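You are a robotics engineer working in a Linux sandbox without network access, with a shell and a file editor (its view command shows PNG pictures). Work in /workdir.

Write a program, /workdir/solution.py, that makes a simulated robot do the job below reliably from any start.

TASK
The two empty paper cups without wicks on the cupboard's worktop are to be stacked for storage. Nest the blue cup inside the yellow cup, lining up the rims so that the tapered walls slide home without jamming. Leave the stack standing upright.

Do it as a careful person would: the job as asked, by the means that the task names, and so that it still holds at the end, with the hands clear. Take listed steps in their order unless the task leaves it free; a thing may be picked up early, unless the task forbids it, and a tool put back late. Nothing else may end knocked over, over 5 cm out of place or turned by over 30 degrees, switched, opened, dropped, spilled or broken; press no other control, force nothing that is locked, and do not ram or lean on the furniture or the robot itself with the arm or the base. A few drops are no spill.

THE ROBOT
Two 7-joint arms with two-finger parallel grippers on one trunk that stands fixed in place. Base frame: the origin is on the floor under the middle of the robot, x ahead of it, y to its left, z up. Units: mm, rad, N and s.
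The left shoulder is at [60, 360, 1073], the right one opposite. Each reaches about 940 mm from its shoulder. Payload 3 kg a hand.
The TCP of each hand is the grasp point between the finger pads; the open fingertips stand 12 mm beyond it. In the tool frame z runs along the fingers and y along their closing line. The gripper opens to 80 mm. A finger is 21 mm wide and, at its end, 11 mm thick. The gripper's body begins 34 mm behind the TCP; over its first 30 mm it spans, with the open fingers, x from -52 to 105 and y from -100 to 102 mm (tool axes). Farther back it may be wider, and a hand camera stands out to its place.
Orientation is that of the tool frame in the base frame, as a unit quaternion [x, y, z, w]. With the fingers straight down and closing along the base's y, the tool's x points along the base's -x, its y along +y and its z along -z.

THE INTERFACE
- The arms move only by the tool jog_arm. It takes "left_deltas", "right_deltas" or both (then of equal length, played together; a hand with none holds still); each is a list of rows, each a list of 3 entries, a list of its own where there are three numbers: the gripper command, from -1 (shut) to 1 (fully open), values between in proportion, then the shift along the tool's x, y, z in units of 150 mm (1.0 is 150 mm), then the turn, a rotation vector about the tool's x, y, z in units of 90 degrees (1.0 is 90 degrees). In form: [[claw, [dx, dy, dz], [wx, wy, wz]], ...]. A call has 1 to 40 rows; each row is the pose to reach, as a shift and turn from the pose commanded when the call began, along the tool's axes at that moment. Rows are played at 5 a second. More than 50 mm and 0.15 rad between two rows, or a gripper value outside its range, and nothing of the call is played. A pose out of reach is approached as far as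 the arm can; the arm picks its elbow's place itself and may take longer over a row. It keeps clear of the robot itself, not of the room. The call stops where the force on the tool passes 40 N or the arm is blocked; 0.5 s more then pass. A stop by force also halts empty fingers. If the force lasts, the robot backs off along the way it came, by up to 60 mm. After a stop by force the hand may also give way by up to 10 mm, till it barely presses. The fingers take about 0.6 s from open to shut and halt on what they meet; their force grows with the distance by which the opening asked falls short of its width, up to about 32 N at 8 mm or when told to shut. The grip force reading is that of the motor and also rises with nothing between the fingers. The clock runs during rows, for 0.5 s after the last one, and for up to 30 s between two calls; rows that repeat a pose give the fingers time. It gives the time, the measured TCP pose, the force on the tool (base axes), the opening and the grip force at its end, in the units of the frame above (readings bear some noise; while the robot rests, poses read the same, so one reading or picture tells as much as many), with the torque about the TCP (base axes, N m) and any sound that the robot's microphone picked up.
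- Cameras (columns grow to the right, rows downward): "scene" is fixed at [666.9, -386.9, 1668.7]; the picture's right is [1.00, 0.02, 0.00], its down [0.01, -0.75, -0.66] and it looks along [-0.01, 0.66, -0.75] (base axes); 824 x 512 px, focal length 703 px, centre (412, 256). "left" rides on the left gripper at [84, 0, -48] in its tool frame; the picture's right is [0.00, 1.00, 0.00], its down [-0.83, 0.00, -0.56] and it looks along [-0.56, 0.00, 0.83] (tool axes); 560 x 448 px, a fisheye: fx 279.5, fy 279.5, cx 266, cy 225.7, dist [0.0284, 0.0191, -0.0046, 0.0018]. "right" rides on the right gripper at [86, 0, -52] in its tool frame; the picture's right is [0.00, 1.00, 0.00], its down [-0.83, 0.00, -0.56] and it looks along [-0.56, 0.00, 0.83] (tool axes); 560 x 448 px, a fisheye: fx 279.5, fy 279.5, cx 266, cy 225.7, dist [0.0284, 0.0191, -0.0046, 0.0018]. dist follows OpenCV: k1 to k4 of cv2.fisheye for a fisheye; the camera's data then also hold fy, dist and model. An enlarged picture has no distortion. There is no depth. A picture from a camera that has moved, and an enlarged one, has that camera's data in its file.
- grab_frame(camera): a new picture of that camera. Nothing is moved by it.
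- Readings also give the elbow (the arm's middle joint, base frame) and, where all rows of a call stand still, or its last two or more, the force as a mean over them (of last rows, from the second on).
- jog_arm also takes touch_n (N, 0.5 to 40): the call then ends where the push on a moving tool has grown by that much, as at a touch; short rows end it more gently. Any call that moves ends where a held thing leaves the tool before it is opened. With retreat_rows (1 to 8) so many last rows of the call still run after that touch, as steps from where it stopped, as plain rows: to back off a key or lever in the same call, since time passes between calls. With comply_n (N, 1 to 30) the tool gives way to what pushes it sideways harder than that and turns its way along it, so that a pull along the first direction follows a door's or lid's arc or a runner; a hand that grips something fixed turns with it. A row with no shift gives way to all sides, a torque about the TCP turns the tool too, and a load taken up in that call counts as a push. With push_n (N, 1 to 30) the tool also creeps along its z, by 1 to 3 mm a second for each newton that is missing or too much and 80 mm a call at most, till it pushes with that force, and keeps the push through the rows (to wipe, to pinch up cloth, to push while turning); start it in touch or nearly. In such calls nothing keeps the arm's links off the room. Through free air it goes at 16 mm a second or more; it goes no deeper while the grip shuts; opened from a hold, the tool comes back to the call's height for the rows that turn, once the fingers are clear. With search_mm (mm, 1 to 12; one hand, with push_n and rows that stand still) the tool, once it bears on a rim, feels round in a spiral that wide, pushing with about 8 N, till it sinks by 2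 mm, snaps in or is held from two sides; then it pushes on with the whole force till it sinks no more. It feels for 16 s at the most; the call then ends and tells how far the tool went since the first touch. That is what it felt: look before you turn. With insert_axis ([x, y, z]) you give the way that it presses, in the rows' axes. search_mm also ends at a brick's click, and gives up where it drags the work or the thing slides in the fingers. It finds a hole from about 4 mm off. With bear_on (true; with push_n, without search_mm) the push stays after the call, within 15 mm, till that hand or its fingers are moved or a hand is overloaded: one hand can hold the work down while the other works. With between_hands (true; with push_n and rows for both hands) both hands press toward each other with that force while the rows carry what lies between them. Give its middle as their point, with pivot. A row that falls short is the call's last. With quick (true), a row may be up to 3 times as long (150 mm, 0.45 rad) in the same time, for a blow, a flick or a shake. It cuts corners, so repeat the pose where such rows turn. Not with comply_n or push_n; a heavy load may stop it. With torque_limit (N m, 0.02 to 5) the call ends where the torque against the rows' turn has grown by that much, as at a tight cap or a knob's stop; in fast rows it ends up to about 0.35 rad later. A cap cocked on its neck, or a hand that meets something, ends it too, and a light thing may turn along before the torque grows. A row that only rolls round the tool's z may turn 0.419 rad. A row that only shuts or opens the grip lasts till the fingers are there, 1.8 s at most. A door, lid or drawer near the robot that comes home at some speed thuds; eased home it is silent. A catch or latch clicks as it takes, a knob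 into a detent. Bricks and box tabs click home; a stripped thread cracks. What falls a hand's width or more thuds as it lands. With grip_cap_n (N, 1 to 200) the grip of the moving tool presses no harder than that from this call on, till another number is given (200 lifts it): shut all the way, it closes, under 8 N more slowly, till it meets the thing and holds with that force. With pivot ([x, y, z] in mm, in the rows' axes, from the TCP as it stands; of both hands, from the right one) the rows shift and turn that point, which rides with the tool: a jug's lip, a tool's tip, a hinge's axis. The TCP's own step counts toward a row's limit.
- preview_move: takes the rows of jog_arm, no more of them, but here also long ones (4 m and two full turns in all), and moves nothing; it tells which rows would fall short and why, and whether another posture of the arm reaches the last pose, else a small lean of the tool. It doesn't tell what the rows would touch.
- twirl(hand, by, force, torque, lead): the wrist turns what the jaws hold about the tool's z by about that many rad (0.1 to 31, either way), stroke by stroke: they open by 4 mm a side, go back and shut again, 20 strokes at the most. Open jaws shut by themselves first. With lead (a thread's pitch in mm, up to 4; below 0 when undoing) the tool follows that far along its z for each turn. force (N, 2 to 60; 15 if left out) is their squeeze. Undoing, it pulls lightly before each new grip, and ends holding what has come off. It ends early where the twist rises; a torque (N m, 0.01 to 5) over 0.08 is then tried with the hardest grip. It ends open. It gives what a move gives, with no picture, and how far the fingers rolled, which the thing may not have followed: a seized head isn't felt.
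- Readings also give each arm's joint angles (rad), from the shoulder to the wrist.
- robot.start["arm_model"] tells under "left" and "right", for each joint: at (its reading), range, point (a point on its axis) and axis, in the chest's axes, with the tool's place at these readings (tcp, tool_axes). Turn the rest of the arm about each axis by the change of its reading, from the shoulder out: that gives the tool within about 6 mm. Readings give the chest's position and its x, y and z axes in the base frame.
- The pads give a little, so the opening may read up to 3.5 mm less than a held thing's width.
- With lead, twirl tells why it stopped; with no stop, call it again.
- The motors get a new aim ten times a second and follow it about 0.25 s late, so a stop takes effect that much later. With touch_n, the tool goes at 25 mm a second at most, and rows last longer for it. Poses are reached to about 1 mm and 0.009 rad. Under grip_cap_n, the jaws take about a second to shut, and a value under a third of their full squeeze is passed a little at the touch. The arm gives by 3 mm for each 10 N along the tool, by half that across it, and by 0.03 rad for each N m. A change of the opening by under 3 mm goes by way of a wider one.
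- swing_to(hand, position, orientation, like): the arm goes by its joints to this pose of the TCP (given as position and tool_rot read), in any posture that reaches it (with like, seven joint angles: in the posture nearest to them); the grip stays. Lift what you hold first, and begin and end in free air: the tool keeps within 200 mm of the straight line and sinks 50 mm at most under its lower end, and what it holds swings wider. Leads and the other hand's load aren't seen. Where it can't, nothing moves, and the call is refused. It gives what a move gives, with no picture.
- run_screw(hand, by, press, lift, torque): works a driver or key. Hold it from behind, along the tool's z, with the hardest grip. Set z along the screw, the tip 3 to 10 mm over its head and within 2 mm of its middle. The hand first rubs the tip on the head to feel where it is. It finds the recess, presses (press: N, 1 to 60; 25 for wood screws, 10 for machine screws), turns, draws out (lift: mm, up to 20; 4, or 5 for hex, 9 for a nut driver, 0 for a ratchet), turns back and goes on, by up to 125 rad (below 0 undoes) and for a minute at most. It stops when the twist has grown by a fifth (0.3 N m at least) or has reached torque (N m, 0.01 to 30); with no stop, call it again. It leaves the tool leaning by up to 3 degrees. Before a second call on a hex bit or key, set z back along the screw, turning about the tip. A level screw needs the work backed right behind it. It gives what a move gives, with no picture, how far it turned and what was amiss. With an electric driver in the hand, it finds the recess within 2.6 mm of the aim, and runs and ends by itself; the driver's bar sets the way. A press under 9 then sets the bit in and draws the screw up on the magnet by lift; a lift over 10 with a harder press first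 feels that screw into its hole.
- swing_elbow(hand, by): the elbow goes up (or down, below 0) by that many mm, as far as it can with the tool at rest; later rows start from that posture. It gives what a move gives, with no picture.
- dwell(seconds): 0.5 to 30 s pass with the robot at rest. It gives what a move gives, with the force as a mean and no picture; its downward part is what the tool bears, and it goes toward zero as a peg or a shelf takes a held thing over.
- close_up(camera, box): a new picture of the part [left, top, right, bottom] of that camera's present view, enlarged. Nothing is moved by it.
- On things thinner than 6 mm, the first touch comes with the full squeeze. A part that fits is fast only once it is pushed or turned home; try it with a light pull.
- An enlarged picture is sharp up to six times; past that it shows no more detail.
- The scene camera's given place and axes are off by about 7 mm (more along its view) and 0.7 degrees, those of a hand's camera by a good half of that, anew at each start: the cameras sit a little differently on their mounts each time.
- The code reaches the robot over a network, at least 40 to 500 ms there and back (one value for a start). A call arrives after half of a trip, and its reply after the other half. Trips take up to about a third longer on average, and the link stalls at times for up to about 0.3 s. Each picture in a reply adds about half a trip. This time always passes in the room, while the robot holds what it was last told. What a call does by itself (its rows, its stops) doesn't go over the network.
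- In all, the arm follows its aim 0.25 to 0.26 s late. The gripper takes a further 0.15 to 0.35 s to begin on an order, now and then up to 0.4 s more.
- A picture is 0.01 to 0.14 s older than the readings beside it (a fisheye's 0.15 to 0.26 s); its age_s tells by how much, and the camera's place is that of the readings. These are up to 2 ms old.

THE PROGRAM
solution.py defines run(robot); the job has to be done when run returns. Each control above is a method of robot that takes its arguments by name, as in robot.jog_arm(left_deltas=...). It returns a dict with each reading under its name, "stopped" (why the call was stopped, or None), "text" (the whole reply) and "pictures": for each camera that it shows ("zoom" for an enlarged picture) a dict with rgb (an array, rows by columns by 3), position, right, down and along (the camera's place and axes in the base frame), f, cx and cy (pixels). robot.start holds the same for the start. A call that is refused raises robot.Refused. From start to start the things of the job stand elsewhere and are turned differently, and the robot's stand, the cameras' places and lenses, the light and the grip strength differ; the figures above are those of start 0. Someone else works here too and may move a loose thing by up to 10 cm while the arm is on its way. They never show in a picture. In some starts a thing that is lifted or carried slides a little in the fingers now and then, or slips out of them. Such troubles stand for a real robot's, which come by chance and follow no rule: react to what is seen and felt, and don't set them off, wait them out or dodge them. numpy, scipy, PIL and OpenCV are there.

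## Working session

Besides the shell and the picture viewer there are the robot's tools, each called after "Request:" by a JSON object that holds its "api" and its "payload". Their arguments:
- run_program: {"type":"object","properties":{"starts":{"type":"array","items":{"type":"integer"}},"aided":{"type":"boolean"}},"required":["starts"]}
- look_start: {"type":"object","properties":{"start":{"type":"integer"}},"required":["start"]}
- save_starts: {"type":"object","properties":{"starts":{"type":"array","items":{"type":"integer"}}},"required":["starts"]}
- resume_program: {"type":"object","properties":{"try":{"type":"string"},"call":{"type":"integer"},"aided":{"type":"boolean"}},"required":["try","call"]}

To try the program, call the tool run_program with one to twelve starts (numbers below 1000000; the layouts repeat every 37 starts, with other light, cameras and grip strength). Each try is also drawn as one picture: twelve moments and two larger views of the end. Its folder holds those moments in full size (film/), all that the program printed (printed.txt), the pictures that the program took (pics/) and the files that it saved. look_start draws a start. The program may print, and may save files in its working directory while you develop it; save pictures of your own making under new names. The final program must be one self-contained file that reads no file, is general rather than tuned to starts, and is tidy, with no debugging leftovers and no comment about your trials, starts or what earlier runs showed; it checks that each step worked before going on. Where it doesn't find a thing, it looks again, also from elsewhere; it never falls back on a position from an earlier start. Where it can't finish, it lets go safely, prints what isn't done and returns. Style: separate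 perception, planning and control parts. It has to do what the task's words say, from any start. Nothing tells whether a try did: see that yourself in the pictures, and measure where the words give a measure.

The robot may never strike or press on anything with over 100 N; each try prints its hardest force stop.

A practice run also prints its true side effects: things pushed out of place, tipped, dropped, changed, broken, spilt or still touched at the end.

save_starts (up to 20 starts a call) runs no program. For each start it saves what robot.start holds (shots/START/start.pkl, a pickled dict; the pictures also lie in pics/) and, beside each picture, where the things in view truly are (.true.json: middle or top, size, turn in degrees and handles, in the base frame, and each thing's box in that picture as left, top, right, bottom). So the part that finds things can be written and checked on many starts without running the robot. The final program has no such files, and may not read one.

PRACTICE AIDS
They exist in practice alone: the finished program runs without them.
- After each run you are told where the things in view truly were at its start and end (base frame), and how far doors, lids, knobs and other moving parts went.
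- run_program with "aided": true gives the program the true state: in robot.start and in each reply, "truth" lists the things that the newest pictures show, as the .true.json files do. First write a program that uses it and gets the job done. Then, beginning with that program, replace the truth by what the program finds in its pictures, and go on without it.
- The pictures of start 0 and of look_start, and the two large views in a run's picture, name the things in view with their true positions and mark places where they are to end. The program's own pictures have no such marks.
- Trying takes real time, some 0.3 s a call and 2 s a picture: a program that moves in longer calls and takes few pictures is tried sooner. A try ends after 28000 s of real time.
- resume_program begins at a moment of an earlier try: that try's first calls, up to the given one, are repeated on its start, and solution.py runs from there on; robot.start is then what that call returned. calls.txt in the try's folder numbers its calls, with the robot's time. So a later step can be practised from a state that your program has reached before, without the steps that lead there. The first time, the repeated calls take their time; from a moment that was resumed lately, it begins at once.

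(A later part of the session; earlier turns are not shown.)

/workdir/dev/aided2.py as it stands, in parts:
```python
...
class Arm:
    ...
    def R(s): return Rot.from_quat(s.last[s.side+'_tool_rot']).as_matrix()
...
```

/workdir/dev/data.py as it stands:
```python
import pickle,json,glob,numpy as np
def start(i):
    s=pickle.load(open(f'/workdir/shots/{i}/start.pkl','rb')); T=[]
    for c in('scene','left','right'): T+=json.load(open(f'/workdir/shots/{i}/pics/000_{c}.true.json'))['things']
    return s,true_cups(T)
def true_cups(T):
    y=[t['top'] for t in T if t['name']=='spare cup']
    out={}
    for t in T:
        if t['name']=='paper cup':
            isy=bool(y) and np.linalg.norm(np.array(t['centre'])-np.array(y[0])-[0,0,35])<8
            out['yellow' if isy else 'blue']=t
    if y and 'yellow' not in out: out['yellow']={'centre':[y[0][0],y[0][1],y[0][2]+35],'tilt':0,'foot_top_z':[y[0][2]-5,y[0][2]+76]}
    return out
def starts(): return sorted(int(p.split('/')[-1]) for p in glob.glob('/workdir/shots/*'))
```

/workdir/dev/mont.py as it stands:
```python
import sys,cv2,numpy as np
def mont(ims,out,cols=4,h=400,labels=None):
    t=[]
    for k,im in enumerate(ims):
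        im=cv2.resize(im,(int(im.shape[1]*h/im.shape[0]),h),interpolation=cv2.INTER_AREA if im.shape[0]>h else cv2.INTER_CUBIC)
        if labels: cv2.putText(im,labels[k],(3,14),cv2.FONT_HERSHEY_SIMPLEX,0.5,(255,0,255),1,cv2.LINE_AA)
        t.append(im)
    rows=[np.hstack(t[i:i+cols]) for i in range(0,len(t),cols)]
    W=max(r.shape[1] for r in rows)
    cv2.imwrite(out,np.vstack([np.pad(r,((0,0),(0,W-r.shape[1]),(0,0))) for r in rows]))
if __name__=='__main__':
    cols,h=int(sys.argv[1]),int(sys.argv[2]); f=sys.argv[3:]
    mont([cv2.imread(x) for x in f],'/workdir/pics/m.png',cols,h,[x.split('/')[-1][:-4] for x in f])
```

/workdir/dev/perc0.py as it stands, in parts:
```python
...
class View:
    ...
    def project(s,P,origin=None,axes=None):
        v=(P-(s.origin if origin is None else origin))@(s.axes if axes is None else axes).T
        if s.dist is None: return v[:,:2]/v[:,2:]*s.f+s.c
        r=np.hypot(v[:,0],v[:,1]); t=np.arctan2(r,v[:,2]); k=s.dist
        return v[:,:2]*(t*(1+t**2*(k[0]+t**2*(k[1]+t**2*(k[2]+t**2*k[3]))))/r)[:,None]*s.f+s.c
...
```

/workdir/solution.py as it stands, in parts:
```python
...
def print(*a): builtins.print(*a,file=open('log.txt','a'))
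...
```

Request:
{"api": "run_program", "payload": {"starts": [7,47,42], "aided": true}}

```text
start 7: the program ran to its end; ended at 62 s after 41 calls; force stops 0; side effects: none; picture: runs/013_start7/film.png
truly, at the start (base frame, mm): paper cup middle [801.0, 216.0, 950.0], turned -134.0 degrees; spare cup top [777.0, 34.0, 915.0], turned 56.0 degrees; index card middle [660.0, 312.0, 911.0], turned -91.0 degrees; index card middle [660.0, 482.0, 911.0], turned -93.0 degrees; paper cup middle [777.0, 34.0, 950.0], turned 56.0 degrees; ink pad middle [850.0, 330.0, 917.0], turned -90.0 degrees; rubber stamp middle [850.0, 450.0, 942.0], turned -90.0 degrees; seedless watermelon candle middle [690.0, 630.0, 947.0], turned 180.0 degrees
truly, at the end (base frame, mm): paper cup middle [802.0, 211.0, 950.0], turned -127.0 degrees; spare cup top [777.0, 34.0, 915.0], turned 56.0 degrees; ink pad middle [850.0, 330.0, 917.0], turned -90.0 degrees; index card middle [660.0, 312.0, 911.0], turned -91.0 degrees; box lid middle [950.0, 172.0, 982.0], turned -86.0 degrees; gift box middle [950.0, 172.0, 946.0], turned -86.0 degrees; rubber stamp middle [850.0, 450.0, 942.0], turned -90.0 degrees; paper cup middle [777.0, 34.0, 950.0], turned 56.0 degrees; dial middle [1030.0, 350.0, 958.0], turned to 0.0 degrees (shut 0.0, open 355.0); index card middle [660.0, 482.0, 911.0], turned -93.0 degrees; kitchen timer middle [1030.0, 350.0, 927.0], turned -90.0 degrees; box lid middle [950.0, -28.0, 982.0], turned -89.0 degrees; gift box middle [950.0, -28.0, 946.0], turned -89.0 degrees; lid middle [1020.0, 520.0, 1018.0], turned -90.0 degrees; fragrance oil bottle middle [1020.0, 520.0, 966.0], turned -90.0 degrees; seedless watermelon candle middle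 [690.0, 630.0, 947.0], turned 180.0 degrees
truly, parts that move: dial turns from 0 (shut) to 355 (open) degrees: 0 at the start, 0 to 0 on the way, 0 at the end
grip 20.0 None 5.4/10.3 5.4/10.0 5.4/9.5 5.4/9.6
lift None 5.4/7.5 5.4/7.2 2 [ -5. -31.   6.]
grip 29.999999999999996 None 6.2/9.4 6.2/10.0 6.2/9.7 6.2/10.0
lift None 6.2/9.7 6.2/9.2 0 [ -6. -30.   5.]

start 47: the program ran to its end; ended at 70 s after 41 calls; force stops 0; side effects: none; picture: runs/013_start47/film.png
truly, at the start (base frame, mm): paper cup middle [555.0, -400.0, 950.0], turned 76.0 degrees; spare cup top [433.0, -359.0, 915.0], turned 63.0 degrees; paper cup middle [433.0, -359.0, 950.0], turned 63.0 degrees
truly, at the end (base frame, mm): paper cup middle [556.0, -400.0, 950.0], turned 74.0 degrees; spare cup top [433.0, -359.0, 915.0], turned 63.0 degrees; paper cup middle [433.0, -359.0, 950.0], turned 63.0 degrees; index card middle [692.0, -296.0, 911.0], turned -136.0 degrees; box lid middle [798.0, -600.0, 982.0], turned -131.0 degrees; gift box middle [798.0, -600.0, 946.0], turned -131.0 degrees; box lid middle [656.0, -741.0, 982.0], turned -134.0 degrees; gift box middle [656.0, -741.0, 946.0], turned -134.0 degrees; ink pad middle [870.0, -332.0, 917.0], turned -135.0 degrees; index card middle [812.0, -175.0, 911.0], turned -138.0 degrees
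grip 0.0 None 4.8/7.5 4.8/7.8 4.8/7.2 4.8/7.4
lift None 4.8/7.4 4.8/7.2 0 [ 2. 32.  6.]
grip 29.999999999999996 None 6.0/9.9 6.0/9.9 6.0/10.1 6.0/10.7
lift None 6.0/9.7 6.0/10.1 1 [ 3. 32.  7.]

start 42: the program ran to its end; ended at 58 s after 41 calls; force stops 0; side effects: spare cup is still touched; spare cup does not stay where it was left; picture: runs/013_start42/film.png
truly, at the start (base frame, mm): paper cup middle [738.0, 124.0, 950.0], turned -36.0 degrees; spare cup top [629.0, -74.0, 915.0], turned 23.0 degrees; paper cup middle [629.0, -74.0, 950.0], turned 23.0 degrees; index card middle [710.0, 339.0, 911.0], turned -91.0 degrees
truly, at the end (base frame, mm): paper cup middle [717.0, 163.0, 1004.0], turned -33.0 degrees; spare cup top [629.0, -74.0, 915.0], turned 23.0 degrees; index card middle [710.0, 339.0, 911.0], turned -91.0 degrees; ink pad middle [900.0, 330.0, 917.0], turned -90.0 degrees; paper cup middle [629.0, -74.0, 950.0], turned 23.0 degrees; box lid middle [1000.0, 199.0, 982.0], turned -86.0 degrees; gift box middle [1000.0, 199.0, 946.0], turned -86.0 degrees; box lid middle [1000.0, -1.0, 982.0], turned -89.0 degrees; gift box middle [1000.0, -1.0, 946.0], turned -89.0 degrees; rubber stamp middle [900.0, 450.0, 942.0], turned -90.0 degrees; index card middle [710.0, 509.0, 911.0], turned -93.0 degrees; dial middle [1080.0, 350.0, 958.0], turned to 0.0 degrees (shut 0.0, open 355.0); kitchen timer middle [1080.0, 350.0, 927.0], turned -90.0 degrees
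truly, parts that move: dial turns from 0 (shut) to 355 (open) degrees: 0 at the start, 0 to 0 on the way, 0 at the end
grip 0.0 None 4.5/8.2 4.5/8.1 4.5/8.1 4.5/8.1
lift None 4.5/8.1 4.5/8.5 0 [-11. -31.   6.]
grip 29.999999999999996 None 6.5/9.2 6.5/9.7 6.5/9.8 6.5/9.5
lift stopped in row 8 (left hand): the held thing left the tool; the commanded pose is now the measured one 0.1/0.0 0.1/0.0 0 [ -8. -16. -94.]
```

```bash
cd /workdir; cp solution.py dev/pinch_test.py; python3 - <<'E'
import pickle,cv2,sys,glob
sys.path.insert(0,'dev')
from mont import mont
ims=[];L=[]
for f in sorted(glob.glob('runs/013_start47/v*.pkl'))+sorted(glob.glob('runs/013_start42/v*.pkl'))[-5:]:
    if 'end' in f: continue
    r=pickle.load(open(f,'rb')); ims.append(r['pictures'][r['side']]['rgb'][...,::-1].copy()); L.append(f.split('/')[-1])
mont(ims,'pics/m.png',4,340,L)
s=pickle.load(open('shots/0/start.pkl','rb'))
for k,v in s['arm_model']['left'].items(): print(k,v)
E
```

```text
at [0.07243, -0.34208, 0.08901, 2.05059, 0.03002, 1.43204, 0.15149]
range [[-2.86234, 2.86234], [-1.72788, 1.72788], [-2.86234, 2.86234], [0.10472, 3.03687], [-2.86234, 2.86234], [-0.57596, 3.12414], [-3.64774, 2.07694]]
point [[60.0, 360.0, 0.0], [60.0, 360.0, 0.0], [-45.7, 367.7, 297.7], [30.9, 354.8, 325.3], [417.8, 293.0, 353.8], [417.8, 293.0, 353.8], [504.7, 279.7, 246.8]]
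axis [[0.0, 0.0, -1.0], [0.0723, 0.9974, 0.0], [0.3346, -0.0243, -0.942], [0.1555, 0.9874, 0.0298], [-0.979, 0.15, 0.1384], [0.1514, 0.9885, 0.0], [0.0001, -0.0001, 1.0]]
slides [False, False, False, False, False, False, False]
tcp [504.7, 279.7, 146.8]
tool_axes [[-1.0, 0.0005, 0.0001], [0.0005, 1.0, 0.0001], [-0.0001, 0.0001, -1.0]]
```

View /workdir/pics/m.png

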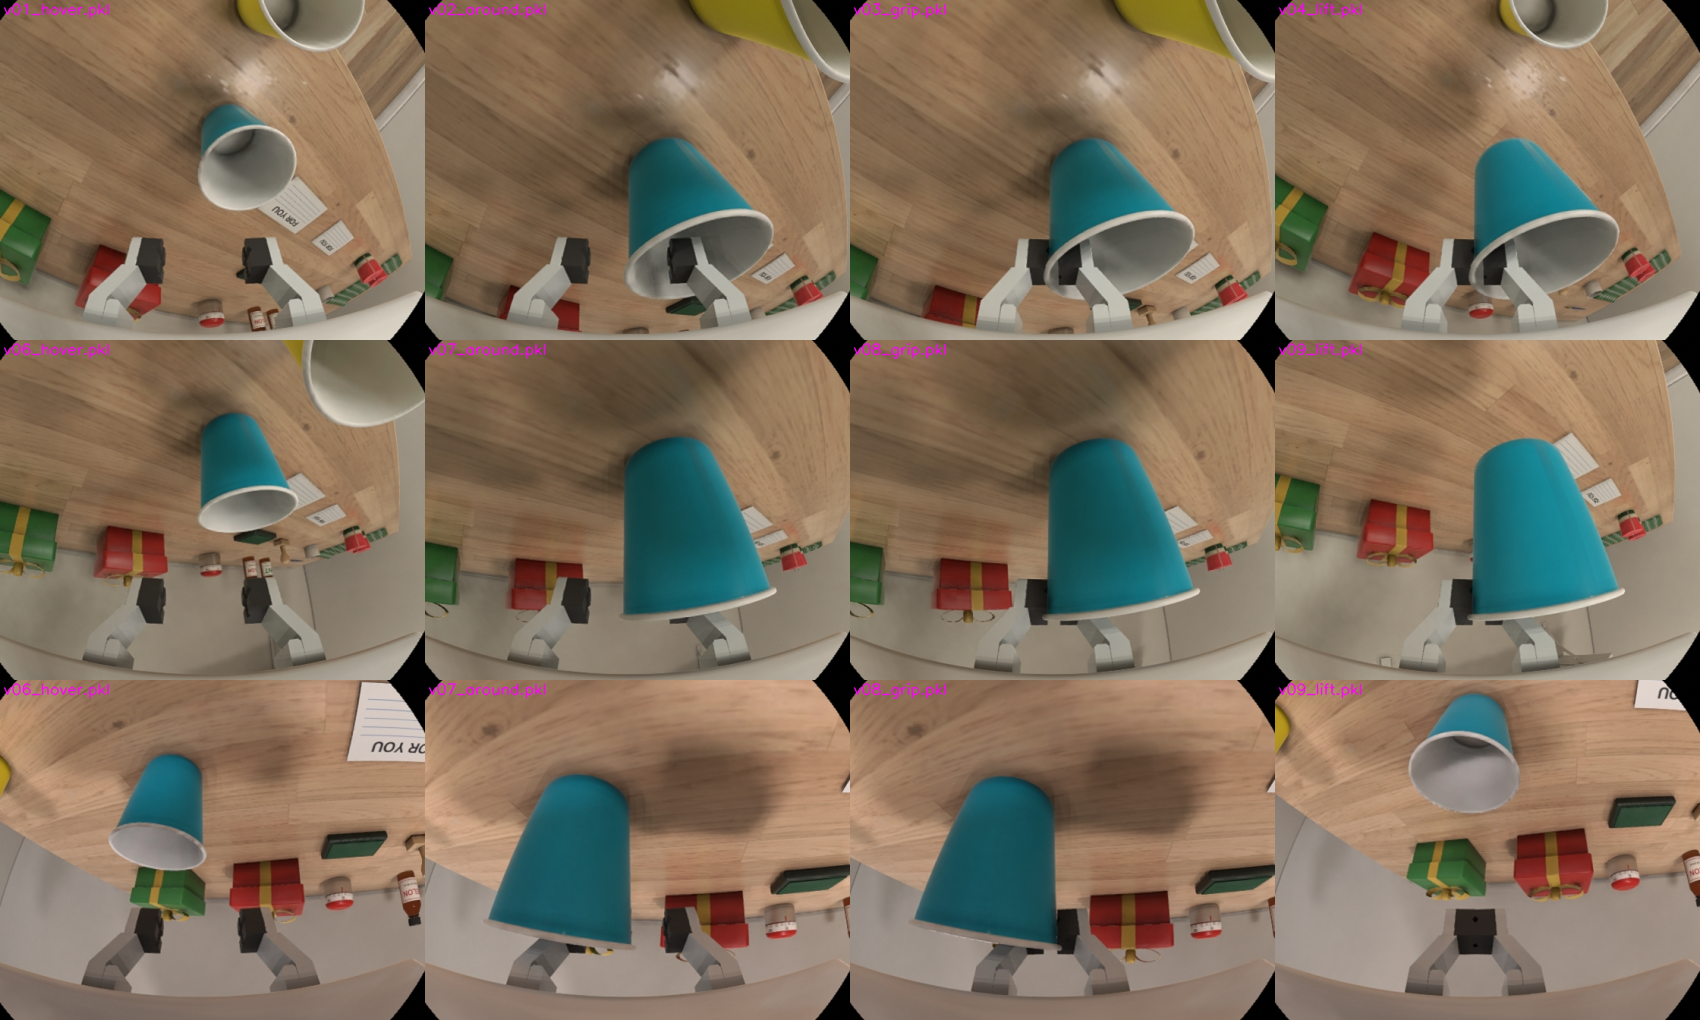

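```bash
cd /workdir; cat > dev/pads.py <<'E'
import sys,numpy; numpy.set_printoptions(suppress=True,linewidth=160); sys.path.insert(0,'dev')
from perc0 import *; from data import *; from mont import mont
runs,x=pickle.load(open('dev/cal.pkl','rb'))
def blobs(v,px):
    out=[];M=np.zeros(v.rgb.shape[:2],np.uint8)
    val=cv2.GaussianBlur(v.rgb.max(2),(0,0),1).astype(float)
    for p in px:
        u,w=np.round(p).astype(int); W=val[w-50:w+50,u-45:u+45]
        dark=np.percentile(W,8); bright=np.percentile(W,70)
        m=(W<dark+0.45*(bright-dark)).astype(np.uint8)
        m=cv2.morphologyEx(m,cv2.MORPH_OPEN,cv2.getStructuringElement(cv2.MORPH_ELLIPSE,(11,11)))
        n,l,st,c=cv2.connectedComponentsWithStats(m); k=1+np.argmax(st[1:,4])
        M[w-50:w+50,u-45:u+45]=l==k
        out.append((c[k]+[u-45,w-50],st[k,4],st[k,2],st[k,3]))
    return out,M
ims=[]
for ri,run in enumerate(runs):
    m=x[11+6*ri:17+6*ri]
    for f in sorted(glob.glob(run+'/v*.pkl')):
        if not f.endswith(('hover.pkl','end.pkl','near.pkl')): continue
        r=pickle.load(open(f,'rb')); s=r['side']
        if s not in r['pictures']: continue
        v=View(r['pictures'][s]); R=Rot.from_quat(r['arm'][s+'_tool_rot']).as_matrix(); p=np.array(r['arm'][s+'_position'])
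        org=v.origin+m[:3]@v.axes; ax=Rot.from_rotvec(np.radians(m[3:])).as_matrix()@v.axes
        P=p+np.array([[0,-44,2],[0,44,2]])@R.T
        b,M=blobs(v,v.project(P)); t=v.project(P,org,ax)
        print(run[-7:],s,f[-12:-4],((v.origin-p)@R).round(1),m[:3].round(1),[( (q[0]-tt).round(1).tolist(),int(q[1])) for q,tt in zip(b,t)])
        if f.endswith('01_hover.pkl'):
            im=v.rgb[...,::-1].copy(); cs,_=cv2.findContours(M,0,1); cv2.drawContours(im,cs,-1,(0,255,0),1); ims.append(im[260:420,70:470])
mont(ims,'pics/m.png',3,240)
E
python3 dev/pads.py
```

```text
start11 right 01_hover [ 86.    0.2 -52.3] [ 0.7 -1.5  6.9] [([-3.4, 0.1], 2337), ([3.2, 1.3], 2419)]
start11 right v02_near [ 85.9   0.2 -52.2] [ 0.7 -1.5  6.9] [([-2.8, -0.7], 2336), ([3.0, 1.3], 2403)]
start11 right /v09_end [ 86.2   0.2 -52.1] [ 0.7 -1.5  6.9] [([-3.0, 0.1], 2321), ([2.2, 0.5], 2356)]
start12 right 01_hover [ 86.6   0.5 -52.9] [2.3 0.8 0.3] [([-3.1, 1.4], 2115), ([14.1, 12.1], 3260)]
start12 right v02_near [ 86.6   0.2 -52.3] [2.3 0.8 0.3] [([-3.7, -0.3], 2139), ([13.5, 11.3], 3291)]
start12 right /v09_end [ 86.9  -0.2 -52.4] [2.3 0.8 0.3] [([-3.3, -1.2], 1989), ([3.5, 1.7], 2305)]
start13 right 01_hover [ 86.    0.3 -52.6] [-1.7  2.1  2.5] [([-2.1, 1.2], 2145), ([10.0, 8.8], 2984)]
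start13 right v02_near [ 86.    0.5 -52.7] [-1.7  2.1  2.5] [([-2.1, 1.7], 2155), ([10.1, 9.5], 2956)]
start13 right /v09_end [ 86.2   0.5 -52.3] [-1.7  2.1  2.5] [([-7.2, -7.3], 2757), ([5.6, 2.4], 2409)]
start14 right 01_hover [ 85.8   0.7 -52.3] [-2.9 -0.2  1.3] [([-2.0, 1.3], 2059), ([3.2, -1.6], 1828)]
start14 right v02_near [ 85.8   0.4 -52.2] [-2.9 -0.2  1.3] [([-2.7, 0.6], 2065), ([2.4, -1.8], 1852)]
start14 right /v09_end [ 86.    0.7 -52.3] [-2.9 -0.2  1.3] [([-2.5, 0.3], 2071), ([4.6, 1.6], 2161)]
start15 right 01_hover [ 86.5  -0.2 -52.4] [-2.8  2.4  5.8] [([-2.1, 1.0], 2338), ([4.1, 1.0], 2400)]
start15 right v02_near [ 86.8  -0.4 -52.8] [-2.8  2.4  5.8] [([-3.7, 0.8], 2276), ([4.4, 1.6], 2445)]
start15 right /v09_end [ 86.6  -0.4 -52.3] [-2.8  2.4  5.8] [([-2.5, 0.2], 2288), ([-8.0, -1.7], 3314)]
start16 right 01_hover [ 86.1  -0.  -52.5] [1.  0.5 1.7] [([-1.2, -3.2], 2449), ([4.6, 1.8], 2322)]
start16 right v02_near [ 86.2   0.1 -52.3] [1.  0.5 1.7] [([-1.1, 0.1], 2192), ([5.3, 0.1], 2355)]
start16 right 03_hover [ 86.2  -0.  -52.2] [1.  0.5 1.7] [([-2.4, -0.7], 2114), ([5.4, 1.8], 2399)]
start16 right v04_near [ 86.   -0.1 -52.7] [1.  0.5 1.7] [([-3.1, 0.1], 2116), ([6.3, 4.1], 2529)]
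start16 right /v11_end [ 85.8  -0.1 -52.8] [1.  0.5 1.7] [([-2.3, 1.7], 2163), ([3.0, 7.8], 2556)]
_start5 left 01_hover [ 86.5  -0.  -51.7] [ 1.1 -1.6  2.3] [([-2.7, 0.3], 2135), ([0.7, -3.4], 2407)]
_start5 left v02_near [ 86.5   0.2 -52. ] [ 1.1 -1.6  2.3] [([-2.4, 0.7], 2108), ([-0.3, 3.2], 2430)]
_start5 left 03_hover [ 86.4   0.4 -51.7] [ 1.1 -1.6  2.3] [([-2.3, 0.4], 2249), ([2.0, 0.5], 2108)]
_start5 left v04_near [ 86.6   0.3 -51.7] [ 1.1 -1.6  2.3] [([3.4, -6.2], 2894), ([2.4, 0.1], 2042)]
_start7 left 01_hover [ 86.3  -0.1 -51.7] [-2.3  6.  -0. ] [([-3.2, -0.7], 2316), ([2.1, 1.0], 2147)]
_start7 left v02_near [ 86.4   0.3 -51.6] [-2.3  6.  -0. ] [([-2.2, -0.6], 2239), ([3.0, 0.5], 2159)]
_start8 left 01_hover [ 86.5  -0.2 -51.6] [-2.2  1.6  8.2] [([-1.9, 0.7], 2466), ([2.9, 0.5], 2436)]
_start8 left v02_near [ 86.5  -0.4 -51.8] [-2.2  1.6  8.2] [([-2.9, 1.0], 2499), ([2.5, 0.7], 2450)]
_start8 left 03_hover [ 86.3  -0.4 -51.8] [-2.2  1.6  8.2] [([-2.4, 0.7], 2450), ([2.5, 0.6], 2434)]
_start8 left v04_near [ 86.5  -0.2 -52.1] [-2.2  1.6  8.2] [([-2.1, 1.3], 2445), ([3.2, 1.0], 2434)]
_start8 left /v11_end [ 86.4  -0.3 -51.8] [-2.2  1.6  8.2] [([-1.5, 0.5], 2424), ([2.5, 0.9], 2463)]
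_start9 left 01_hover [ 86.6  -0.1 -52.1] [-1.4  1.7 -1.4] [([-2.1, 0.2], 1967), ([3.6, 0.9], 2028)]
_start9 left v02_near [ 86.2   0.  -52.2] [-1.4  1.7 -1.4] [([-0.2, 1.5], 2138), ([3.7, 0.2], 2108)]
_start9 left /v09_end [ 86.5   0.2 -51.6] [-1.4  1.7 -1.4] [([-1.9, 0.1], 1996), ([-8.1, -1.0], 2833)]
```

View /workdir/pics/m.png

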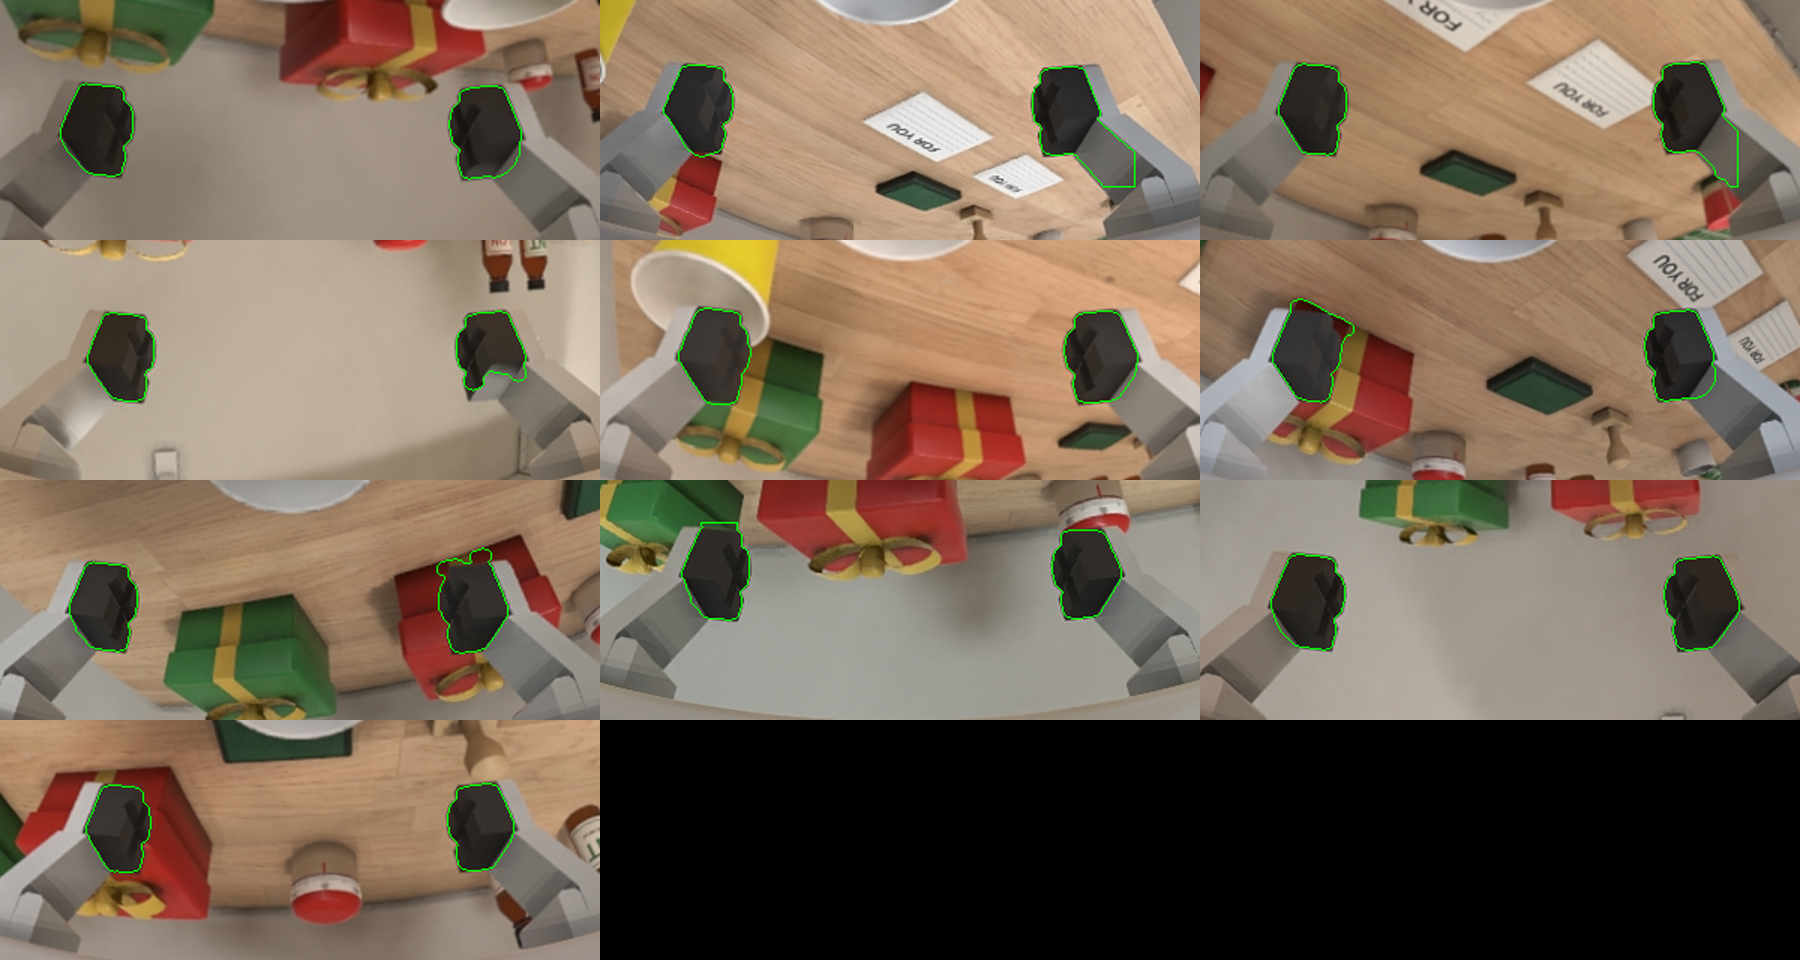

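```bash
cd /workdir; cat > dev/pads2.py <<'E'
import sys,numpy; numpy.set_printoptions(suppress=True,linewidth=160); sys.path.insert(0,'dev')
from perc0 import *; from data import *; from mont import mont
runs,x=pickle.load(open('dev/cal.pkl','rb'))
# mean picture of the pad, resampled on the tool plane x=0 with the true mounts
ys=np.arange(30,62,0.05); zs=np.arange(24,-22,-0.05); Y,Z=np.meshgrid(ys,zs); acc=[]
for ri,run in enumerate(runs):
    m=x[11+6*ri:17+6*ri]
    for f in sorted(glob.glob(run+'/v*hover.pkl')):
        r=pickle.load(open(f,'rb')); s=r['side']
        v=View(r['pictures'][s]); R=Rot.from_quat(r['arm'][s+'_tool_rot']).as_matrix(); p=np.array(r['arm'][s+'_position'])
        org=v.origin+m[:3]@v.axes; ax=Rot.from_rotvec(np.radians(m[3:])).as_matrix()@v.axes
        for sg in(1,-1):
            q=v.project(p+np.column_stack([0*Y.ravel(),sg*Y.ravel(),Z.ravel()])@R.T,org,ax).astype(np.float32).reshape(*Y.shape,2)
            acc.append(cv2.remap(v.rgb,q[...,0],q[...,1],cv2.INTER_LINEAR))
im=np.mean(acc,0).astype(np.uint8)[...,::-1].copy()
for y in range(30,62,5): cv2.line(im,(int((y-30)*20),0),(int((y-30)*20),919),(0,160,0),1); cv2.putText(im,str(y),(int((y-30)*20)+2,15),0,0.5,(0,0,255))
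for z in range(-20,25,5): cv2.line(im,(0,int((24-z)*20)),(639,int((24-z)*20)),(0,160,0),1); cv2.putText(im,str(z),(2,int((24-z)*20)-2),0,0.5,(0,0,255))
cv2.imwrite('pics/m.png',im)
E
python3 dev/pads2.py
```

```text
(no output)
```

View /workdir/pics/m.png

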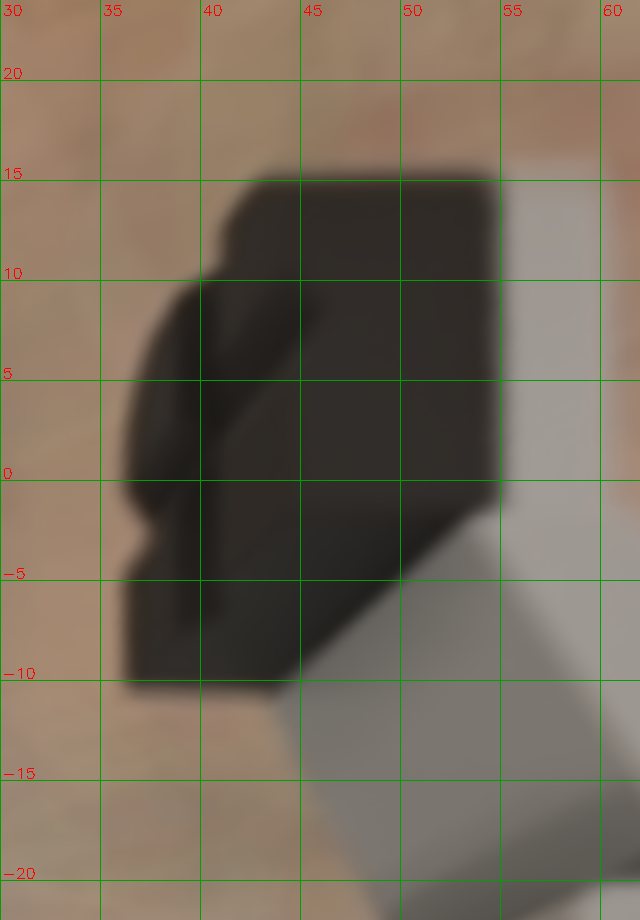

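```bash
mkdir -p /workdir/src; cd /workdir; cat > src/a_head.py <<'E'
"""Nest the blue paper cup in the yellow one and leave the stack standing.

A paper cup crumples when squeezed across its rim, so it is pinched by its wall, one finger
inside and one outside. Cups are found by fitting the outline of their coloured wall to the
pictures. Units are mm, rad, N and s, in the base frame unless said otherwise.
"""
from dataclasses import dataclass
from itertools import product

import cv2
import numpy as np
from scipy.ndimage import map_coordinates
from scipy.optimize import least_squares
from scipy.spatial.transform import Rotation

UP = np.array([0.0, 0.0, 1.0])

# The shape of a cup.
CUP_HEIGHT = 81.0
FOOT_RADIUS = 27.2
TAPER = 0.099          # growth of the radius per mm of height
BEAD_HEIGHT = 80.3     # the rolled rim: a ring of this height, radius and half thickness
BEAD_RADIUS = 36.2
BEAD_TUBE = 1.2


def unit(vectors):
    return vectors / np.linalg.norm(vectors, axis=-1, keepdims=True)


def level(vector):
    """The horizontal part of a vector."""
    return vector - UP * vector[2]


def compass(heading):
    """The horizontal unit vector of a heading."""
    return np.array([np.cos(heading), np.sin(heading), 0.0])


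def turned(rotation_vector):
    return Rotation.from_rotvec(rotation_vector).as_matrix()


def axes_about(axis):
    """Two unit vectors square to the axis, and the axis, as the rows of a matrix."""
    first = unit(np.cross(axis, np.eye(3)[np.argmin(np.abs(axis))]))
    return np.array([first, np.cross(axis, first), axis])


@dataclass
class Cup:
    foot: np.ndarray       # the middle of the bottom
    axis: np.ndarray       # from the bottom to the opening
    score: float = 0.0     # how well a picture bears this pose out, 0 to 1

    @property
    def rim(self):
        return self.foot + CUP_HEIGHT * self.axis

    @property
    def middle(self):
        return self.foot + CUP_HEIGHT / 2 * self.axis

    @property
    def tilt(self):
        return np.arccos(np.clip(self.axis[2], -1, 1))

    def distance_to(self, other):
        return max(np.linalg.norm(self.foot - other.foot), np.linalg.norm(self.rim - other.rim))

E
cat > src/b_perception.py <<'E'

# ----------------------------------------------------------------------------- perception

# The outline of an open finger's dark pad, as the hand camera sees it on the tool's y-z plane.
PAD_OUTLINE = np.array([[43, 15.5], [55, 15.5], [55, -1], [44, -10.5], [36.2, -10.5], [36.2, 3]])
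TOPPLED_AXES = [unit(compass(heading) + 0.12 * UP) for heading in np.radians(range(0, 360, 20))]
GOOD_SCORE = 0.55


class View:
    """A picture with its camera, whose place may be corrected by a shift along its own axes."""

    def __init__(self, picture, shift=(0.0, 0.0, 0.0)):
        self.rgb = picture["rgb"].astype(np.float32)
        self.axes = np.array([picture["right"], picture["down"], picture["along"]], float)
        self.eye = np.array(picture["position"], float) + np.array(shift) @ self.axes
        self.focal = np.array([picture["f"], picture.get("fy", picture["f"])])
        self.centre = np.array([picture["cx"], picture["cy"]])
        self.fisheye = picture.get("dist")

    def _spread(self, angle):
        """How far from the centre, in focal lengths, a ray at this angle to the axis lands."""
        if self.fisheye is None:
            return np.tan(np.minimum(angle, 1.5))
        return angle * np.polyval([*self.fisheye[::-1], 1.0], angle ** 2)

    def project(self, points):
        local = (points - self.eye) @ self.axes.T
        off_axis = np.maximum(np.hypot(local[..., 0], local[..., 1]), 1e-9)
        scale = self._spread(np.arctan2(off_axis, local[..., 2])) / off_axis
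        return local[..., :2] * scale[..., None] * self.focal + self.centre

    def ray(self, pixel):
        offset = (pixel - self.centre) / self.focal + 1e-9
        angles = np.linspace(0, 1.5, 150)
        angle = np.interp(np.linalg.norm(offset), self._spread(angles), angles)
        return np.append(unit(offset) * np.sin(angle), np.cos(angle)) @ self.axes


def sample(image, pixels, outside=np.nan):
    return map_coordinates(image, [pixels[..., 1], pixels[..., 0]], order=1, cval=outside)


def mount_shift(shots):
    """How far a hand camera sits from its given place, judged by where it sees the open pads.

    Each shot is a picture with the position and the axes of the tool.
    """
    points, normals = [], []
    for start, end in zip(PAD_OUTLINE[:-1], PAD_OUTLINE[1:]):
        along = unit(end - start)
        for share, side in product(np.linspace(0.15, 0.85, 5), (1, -1)):
            y, z = start + share * (end - start)
            points.append([0, side * y, z])
            normals.append([0, -side * along[1], along[0]])
    points, normals = np.array(points), np.array(normals)

    best = np.zeros(3)
    for span, margin in ((12.0, 1.5), (2.4, 0.5)):
        shifts = best + np.array(list(product(np.linspace(-span, span, 13), repeat=3)))
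        contrast = np.zeros(len(shifts))
        for picture, position, axes in shots:
            view = View(picture)
            brightness = np.log(cv2.GaussianBlur(view.rgb.max(axis=2), (0, 0), 1.2) + 10)
            outer, inner = (
                sample(brightness, view.project(position + (points + way * normals) @ axes.T
                                                - (shifts @ view.axes)[:, None]), outside=0)
                for way in (margin, -margin))
            contrast += np.tanh(outer - inner).sum(axis=1)
        best = shifts[np.argmax(contrast)]
    return best


class Tint:
    """Where a picture has a cup's colour (mask) and how strongly (strength)."""

    def __init__(self, view, colour):
        hue, saturation, value = np.moveaxis(cv2.cvtColor(view.rgb / 255, cv2.COLOR_RGB2HSV), 2, 0)
        red, green, blue = np.moveaxis(view.rgb, 2, 0)
        if colour == "blue":
            mask = (hue > 165) & (hue < 210) & (saturation > 0.36) & (value > 0.12)
            strength = (green + blue) / 2 - red
        else:
            mask = (hue > 37) & (hue < 70) & (saturation + 0.012 * (hue - 45) > 0.56) & (value > 0.2)
            strength = 1.5 * green - 0.5 * red - blue
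        self.mask = cv2.morphologyEx(mask.astype(np.uint8), cv2.MORPH_OPEN, np.ones((3, 3), np.uint8))
        self.strength = cv2.GaussianBlur(strength, (0, 0), 0.7)

    def blobs(self, most=6):
        """The largest patches of the colour, each as a mask."""
        count, labels, stats, _ = cv2.connectedComponentsWithStats(self.mask)
        largest = sorted(range(1, count), key=lambda k: -stats[k, cv2.CC_STAT_AREA])[:most]
        return [(labels == k).astype(np.uint8) for k in largest if stats[k, cv2.CC_STAT_AREA] > 80]

    def edges(self, pixels, normals, reach):
        """Where the colour ends along each outward normal, and whether it does so within reach."""
        steps = np.arange(-reach - 3, reach + 3.01, 0.5)
        lines = pixels[:, None] + normals[:, None] * steps[:, None]
        strength = sample(self.strength, lines)
        coloured = sample(self.mask.astype(np.float32), lines) > 0.5
        drop = np.nan_to_num(strength[:, 4:-8] - strength[:, 8:-4])
        border = coloured[:, :-12] & ~coloured[:, 12:]
        peak = np.clip(np.argmax(drop * border, axis=1), 1, drop.shape[1] - 2)
        row = np.arange(len(pixels))
        before, top, after = (drop[row, peak + k] for k in (-1, 0, 1))
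        found = border[row, peak] & (top >= np.maximum(before, after)) & (top > 8)
        offset = steps[6:-6][peak] + 0.25 * (before - after) / np.minimum(before - 2 * top + after, -1e-6)
        return pixels + normals * offset[:, None], found


def wall_outline(view, cup, lowest=2.0, count=24):
    """The outline of the coloured wall above a height, in pixels: foot, side, rim and side."""
    frame = axes_about(cup.axis)
    eye = frame @ (view.eye - cup.foot)
    facing = np.arctan2(eye[1], eye[0])
    half = np.arccos(np.clip((FOOT_RADIUS + TAPER * eye[2]) / np.hypot(eye[0], eye[1]), -1, 0.98))

    def ring(angle, radius, height):
        return np.column_stack(np.broadcast_arrays(radius * np.cos(angle), radius * np.sin(angle), height))

    arc = facing + half * np.linspace(-0.9, 0.9, count)
    heights = np.linspace(lowest + 4, max(68, lowest + 10), count)
    radii = FOOT_RADIUS + TAPER * heights
    bead = ring(arc, BEAD_RADIUS, BEAD_HEIGHT)
    bead -= BEAD_TUBE * unit(np.cross(ring(arc + np.pi / 2, 1.0, 0.0), eye - bead))
    curves = [ring(arc, FOOT_RADIUS + TAPER * lowest, lowest), ring(facing + half, radii, heights),
              bead[::-1], ring(facing - half, radii, heights)[::-1]]
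    return view.project(cup.foot + np.array(curves) @ frame)


def outward_normals(curves):
    tangents = unit(np.gradient(curves, axis=1))
    normals = np.stack([tangents[..., 1], -tangents[..., 0]], axis=-1)
    return normals * np.sign(((curves - curves.mean(axis=(0, 1))) * normals).sum())


def filled(view, curves):
    """The mask of what an outline encloses."""
    corners = np.clip(curves.reshape(-1, 2), -5000, 5000).round().astype(np.int32)
    return cv2.fillPoly(np.zeros(view.rgb.shape[:2], np.uint8), [corners], 1)


def fit_cup(view, tint, guess, may_tilt):
    """Move a guessed cup, and tilt it if allowed, till its outline lies on the colour's edges."""
    def moved(cup, step):
        axis = unit(cup.axis + step[3:] @ axes_about(cup.axis)[:2] / CUP_HEIGHT) if may_tilt else cup.axis
        return Cup(cup.middle + step[:3] - axis * CUP_HEIGHT / 2, axis)

    cup = guess
    pixels_per_mm = view.focal[0] / np.linalg.norm(cup.middle - view.eye)
    for reach in np.ceil(np.maximum(np.array([12, 6, 3, 1]) * pixels_per_mm, 3)):
        curves = wall_outline(view, cup)
        normals = outward_normals(curves).reshape(-1, 2)
        edges, found = tint.edges(curves.reshape(-1, 2), normals, reach)
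        if found.sum() < 20:
            return Cup(cup.foot, cup.axis)

        def misfit(step):
            gaps = ((wall_outline(view, moved(cup, step)).reshape(-1, 2) - edges) * normals).sum(axis=1)
            return np.append(gaps[found], 0.05 * step)

        cup = moved(cup, least_squares(misfit, np.zeros(5 if may_tilt else 3), loss="soft_l1",
                                       f_scale=0.5, max_nfev=12).x)

    curves = wall_outline(view, cup)
    pixels = curves.reshape(-1, 2)
    edges, found = tint.edges(pixels, outward_normals(curves).reshape(-1, 2), 4)
    close = np.linalg.norm(edges - pixels, axis=1) < max(1.2, 0.7 * pixels_per_mm)
    inside = filled(view, curves)
    return Cup(cup.foot, cup.axis, np.mean(found & close) * (inside & tint.mask).sum() / max(inside.sum(), 1))


def guess_cup(view, blob, axis):
    """A cup with this axis, placed to cover a blob; its score is their overlap."""
    moments = cv2.moments(blob)
    centroid = np.array([moments["m10"], moments["m01"]]) / moments["m00"]
    aim, distance = centroid, view.focal[0] * np.sqrt(3000 / moments["m00"])
    for _ in range(5):
        cup = Cup(view.eye + distance * view.ray(aim) - axis * CUP_HEIGHT / 2, axis)
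        curves = wall_outline(view, cup)
        shape = cv2.moments(curves.reshape(-1, 2).astype(np.float32))
        if shape["m00"] < 1:
            return cup
        aim = aim + centroid - np.array([shape["m10"], shape["m01"]]) / shape["m00"]
        distance = max(distance * np.clip(shape["m00"] / moments["m00"], 0.3, 3) ** 0.4, 60)
    inside = filled(view, curves)
    return Cup(cup.foot, axis, (inside & blob).sum() / (inside | blob).sum())


def within_work_area(cup):
    """Whether a cup is ahead of the robot at the height of a worktop."""
    x, y, z = cup.middle
    return x > 200 and np.hypot(x, y) < 1250 and 750 < z < 1150


def find_cup(view, colour, expected=None):
    """The cup of a colour that rests somewhere in the view, standing or not, or None."""
    tint = Tint(view, colour)
    blobs = tint.blobs()
    guesses = [guess_cup(view, blob, UP) for blob in blobs]
    if expected is not None and expected.tilt == 0:
        guesses.append(expected)
    fits = [fit_cup(view, tint, guess, False) for guess in guesses if within_work_area(guess)]
    if max((cup.score for cup in fits), default=0) < 0.8:
        for blob in blobs:
            guesses = [guess_cup(view, blob, axis) for axis in TOPPLED_AXES + [-UP]]
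            guesses = [guess for guess in guesses if guess.score > 0.5 and within_work_area(guess)]
            for guess in sorted(guesses, key=lambda cup: -cup.score)[:4]:
                cup = fit_cup(view, tint, guess, True)
                if cup.tilt > np.radians(60) and cup.score > 0.7:
                    fits.append(cup)
    fits = [cup for cup in fits if cup.score > GOOD_SCORE and within_work_area(cup)]
    return max(fits, key=lambda cup: cup.score, default=None)


def find_held_cup(view, colour, expected):
    """The pose of a cup that hangs in the fingers about as expected, or None."""
    tint = Tint(view, colour)
    cup = fit_cup(view, tint, expected, True)
    if cup.score < 0.8:
        guesses = [guess_cup(view, blob, expected.axis) for blob in tint.blobs(1)]
        cup = max([cup] + [fit_cup(view, tint, fit_cup(view, tint, guess, True), True) for guess in guesses],
                  key=lambda cup: cup.score)
    return cup if cup.score > GOOD_SCORE and np.linalg.norm(cup.rim - expected.rim) < 35 else None

E
cat > dev/t_perc.py <<'E'
import sys,numpy,time; numpy.set_printoptions(suppress=True,linewidth=160); sys.path.insert(0,'dev')
exec(open('src/a_head.py').read()+open('src/b_perception.py').read())
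from data import *
def show(c,t):
    if c is None: return '   -   '.ljust(34)
    return f"{c.score:.2f} t{np.degrees(c.tilt):3.0f} {(c.middle-np.array(t['centre'])).round().astype(int)}".ljust(34)
if __name__=='__main__':
  for i in starts():
    s,T=start(i); t0=time.time()
    for col in('blue','yellow'):
        print(i,col[0],*[show(find_cup(View(s['pictures'][c]),col),T[col]) for c in('scene','left','right')],round(time.time()-t0,1))
E
python3 dev/t_perc.py
```

```text
0 b    -                               0.62 t  0 [ 17 -16 -40]               -                               1.4
0 y    -                               0.76 t  0 [ 22 -13 -35]            0.66 t  0 [ 12   7 -27]            3.9
1 b 0.80 t  0 [ -7  39 -34]               -                               0.75 t  0 [  8  20 -16]            1.8
1 y 0.70 t  0 [ -9  19 -29]            0.83 t  0 [  2 -25 -16]            0.64 t  0 [ -2  -1 -14]            3.2
2 b    -                               0.76 t  0 [ 24  -6 -28]            0.72 t  0 [ 14  15 -24]            2.0
2 y 0.70 t  0 [ -5 -28 -26]            0.77 t  0 [ 12 -13 -21]               -                               4.0
3 b 0.56 t  0 [ -4  41 -44]            0.57 t  0 [ 18 -17 -43]            0.69 t  0 [ 24  18 -27]            1.4
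3 y 0.64 t  0 [ -3  26 -34]            0.71 t  0 [  3 -17 -23]            0.71 t  0 [ 14   7 -22]            4.4
4 b 0.62 t  0 [ 10  24 -37]            0.69 t  0 [ 20   2 -24]            0.71 t  0 [ 33  12 -31]            2.4
4 y    -                               0.79 t  0 [  3  -8 -20]            0.62 t  0 [  9  -7 -24]            4.6
5 b    -                               0.64 t  0 [ 18 -12 -24]            0.73 t  0 [ 19  10 -17]            2.1
5 y    -                               0.76 t  0 [  7 -16 -15]            0.70 t  0 [  9  -1 -12]            5.0
6 b 0.66 t  0 [  5 -25 -22]            0.63 t  0 [ 17 -15 -35]            0.78 t  0 [ 21   6 -28]            2.7
6 y    -                                  -                                  -                               5.4
7 b 0.74 t  0 [ -6 -23 -28]            0.68 t  0 [  8  -6 -28]            0.76 t  0 [  5  10 -16]            4.0
7 y 0.84 t  0 [ -7 -28 -27]            0.81 t  0 [  3 -12 -23]            0.75 t  0 [  5   3 -17]            6.1
8 b 0.65 t  0 [ -3 -31 -27]            0.66 t  0 [ 11  -2 -18]            0.68 t  0 [ 30  30 -38]            3.1
8 y 0.82 t  0 [ -6 -36 -20]            0.79 t  0 [  3  -9 -14]            0.81 t  0 [  9   4 -19]            4.4
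9 b 0.82 t  0 [  6  28 -28]            0.59 t  0 [ 14  -5 -29]            0.80 t  0 [ 22  16 -18]            1.8
9 y 0.77 t  0 [  1  14 -21]            0.79 t  0 [  5 -16 -20]            0.69 t  0 [ 15   0 -17]            5.0
10 b    -                               0.68 t  0 [ 12 -25 -30]            0.58 t  0 [ 10   3 -23]            1.7
10 y 0.62 t  0 [-22 -10 -26]            0.73 t  0 [  2 -17 -23]               -                               3.2
11 b    -                               0.77 t  0 [ 24 -20 -31]            0.71 t  0 [ 17   8 -17]            2.8
11 y 0.86 t  0 [  5 -25 -25]            0.79 t  0 [ 18 -10 -26]            0.81 t  0 [11 11 -9]               4.2
12 b 0.70 t  0 [-22   5 -24]            0.76 t  0 [  3 -18 -18]               -                               2.1
12 y 0.71 t  0 [-13   0 -17]               -                               0.68 t  0 [  6 -11 -21]            4.0
13 b 0.75 t  0 [-15   3 -28]               -                               0.69 t  0 [ -6  13 -17]            1.9
13 y 0.77 t  0 [-11  -2 -24]            0.85 t  0 [ 14 -15 -15]               -                               3.2
14 b 0.79 t  0 [  1  21 -21]            0.70 t  0 [ 22  -7 -31]               -                               3.2
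14 y 0.75 t  0 [ -3  11 -19]            0.81 t  0 [  9 -15 -23]            0.79 t  0 [ 11   8 -15]            5.7
15 b 0.62 t  0 [-12  16 -30]               -                               0.64 t  0 [  6  18 -18]            1.2
15 y 0.59 t  0 [ -8  14 -31]            0.75 t  0 [  9 -10 -23]            0.77 t  0 [  8  12 -13]            4.3
16 b    -                               0.76 t  0 [  9 -18 -24]            0.68 t  0 [ 13   5 -19]            1.9
16 y 0.66 t  0 [ -9   2 -27]               -                                  -                               2.9
17 b    -                               0.65 t  0 [ 16  -6 -25]            0.80 t  0 [  4  25 -14]            1.2
17 y 0.79 t  0 [ -1 -17 -23]            0.82 t  0 [  9 -17 -17]            0.68 t  0 [ -1   6 -11]            3.3
18 b 0.58 t  0 [  9   6 -25]            0.75 t  0 [ 18 -11 -20]            0.74 t  0 [ 12  17 -16]            1.8
18 y 0.60 t  0 [  1  -1 -22]            0.77 t  0 [  5 -12 -16]            0.73 t  0 [  1   9 -14]            4.5
19 b    -                               0.66 t  0 [ 28 -16 -32]            0.68 t  0 [ 27  11 -32]            1.7
19 y 0.67 t  0 [-20 -18 -38]            0.79 t  0 [ 11 -16 -23]            0.67 t  0 [ 11   2 -24]            4.9
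```

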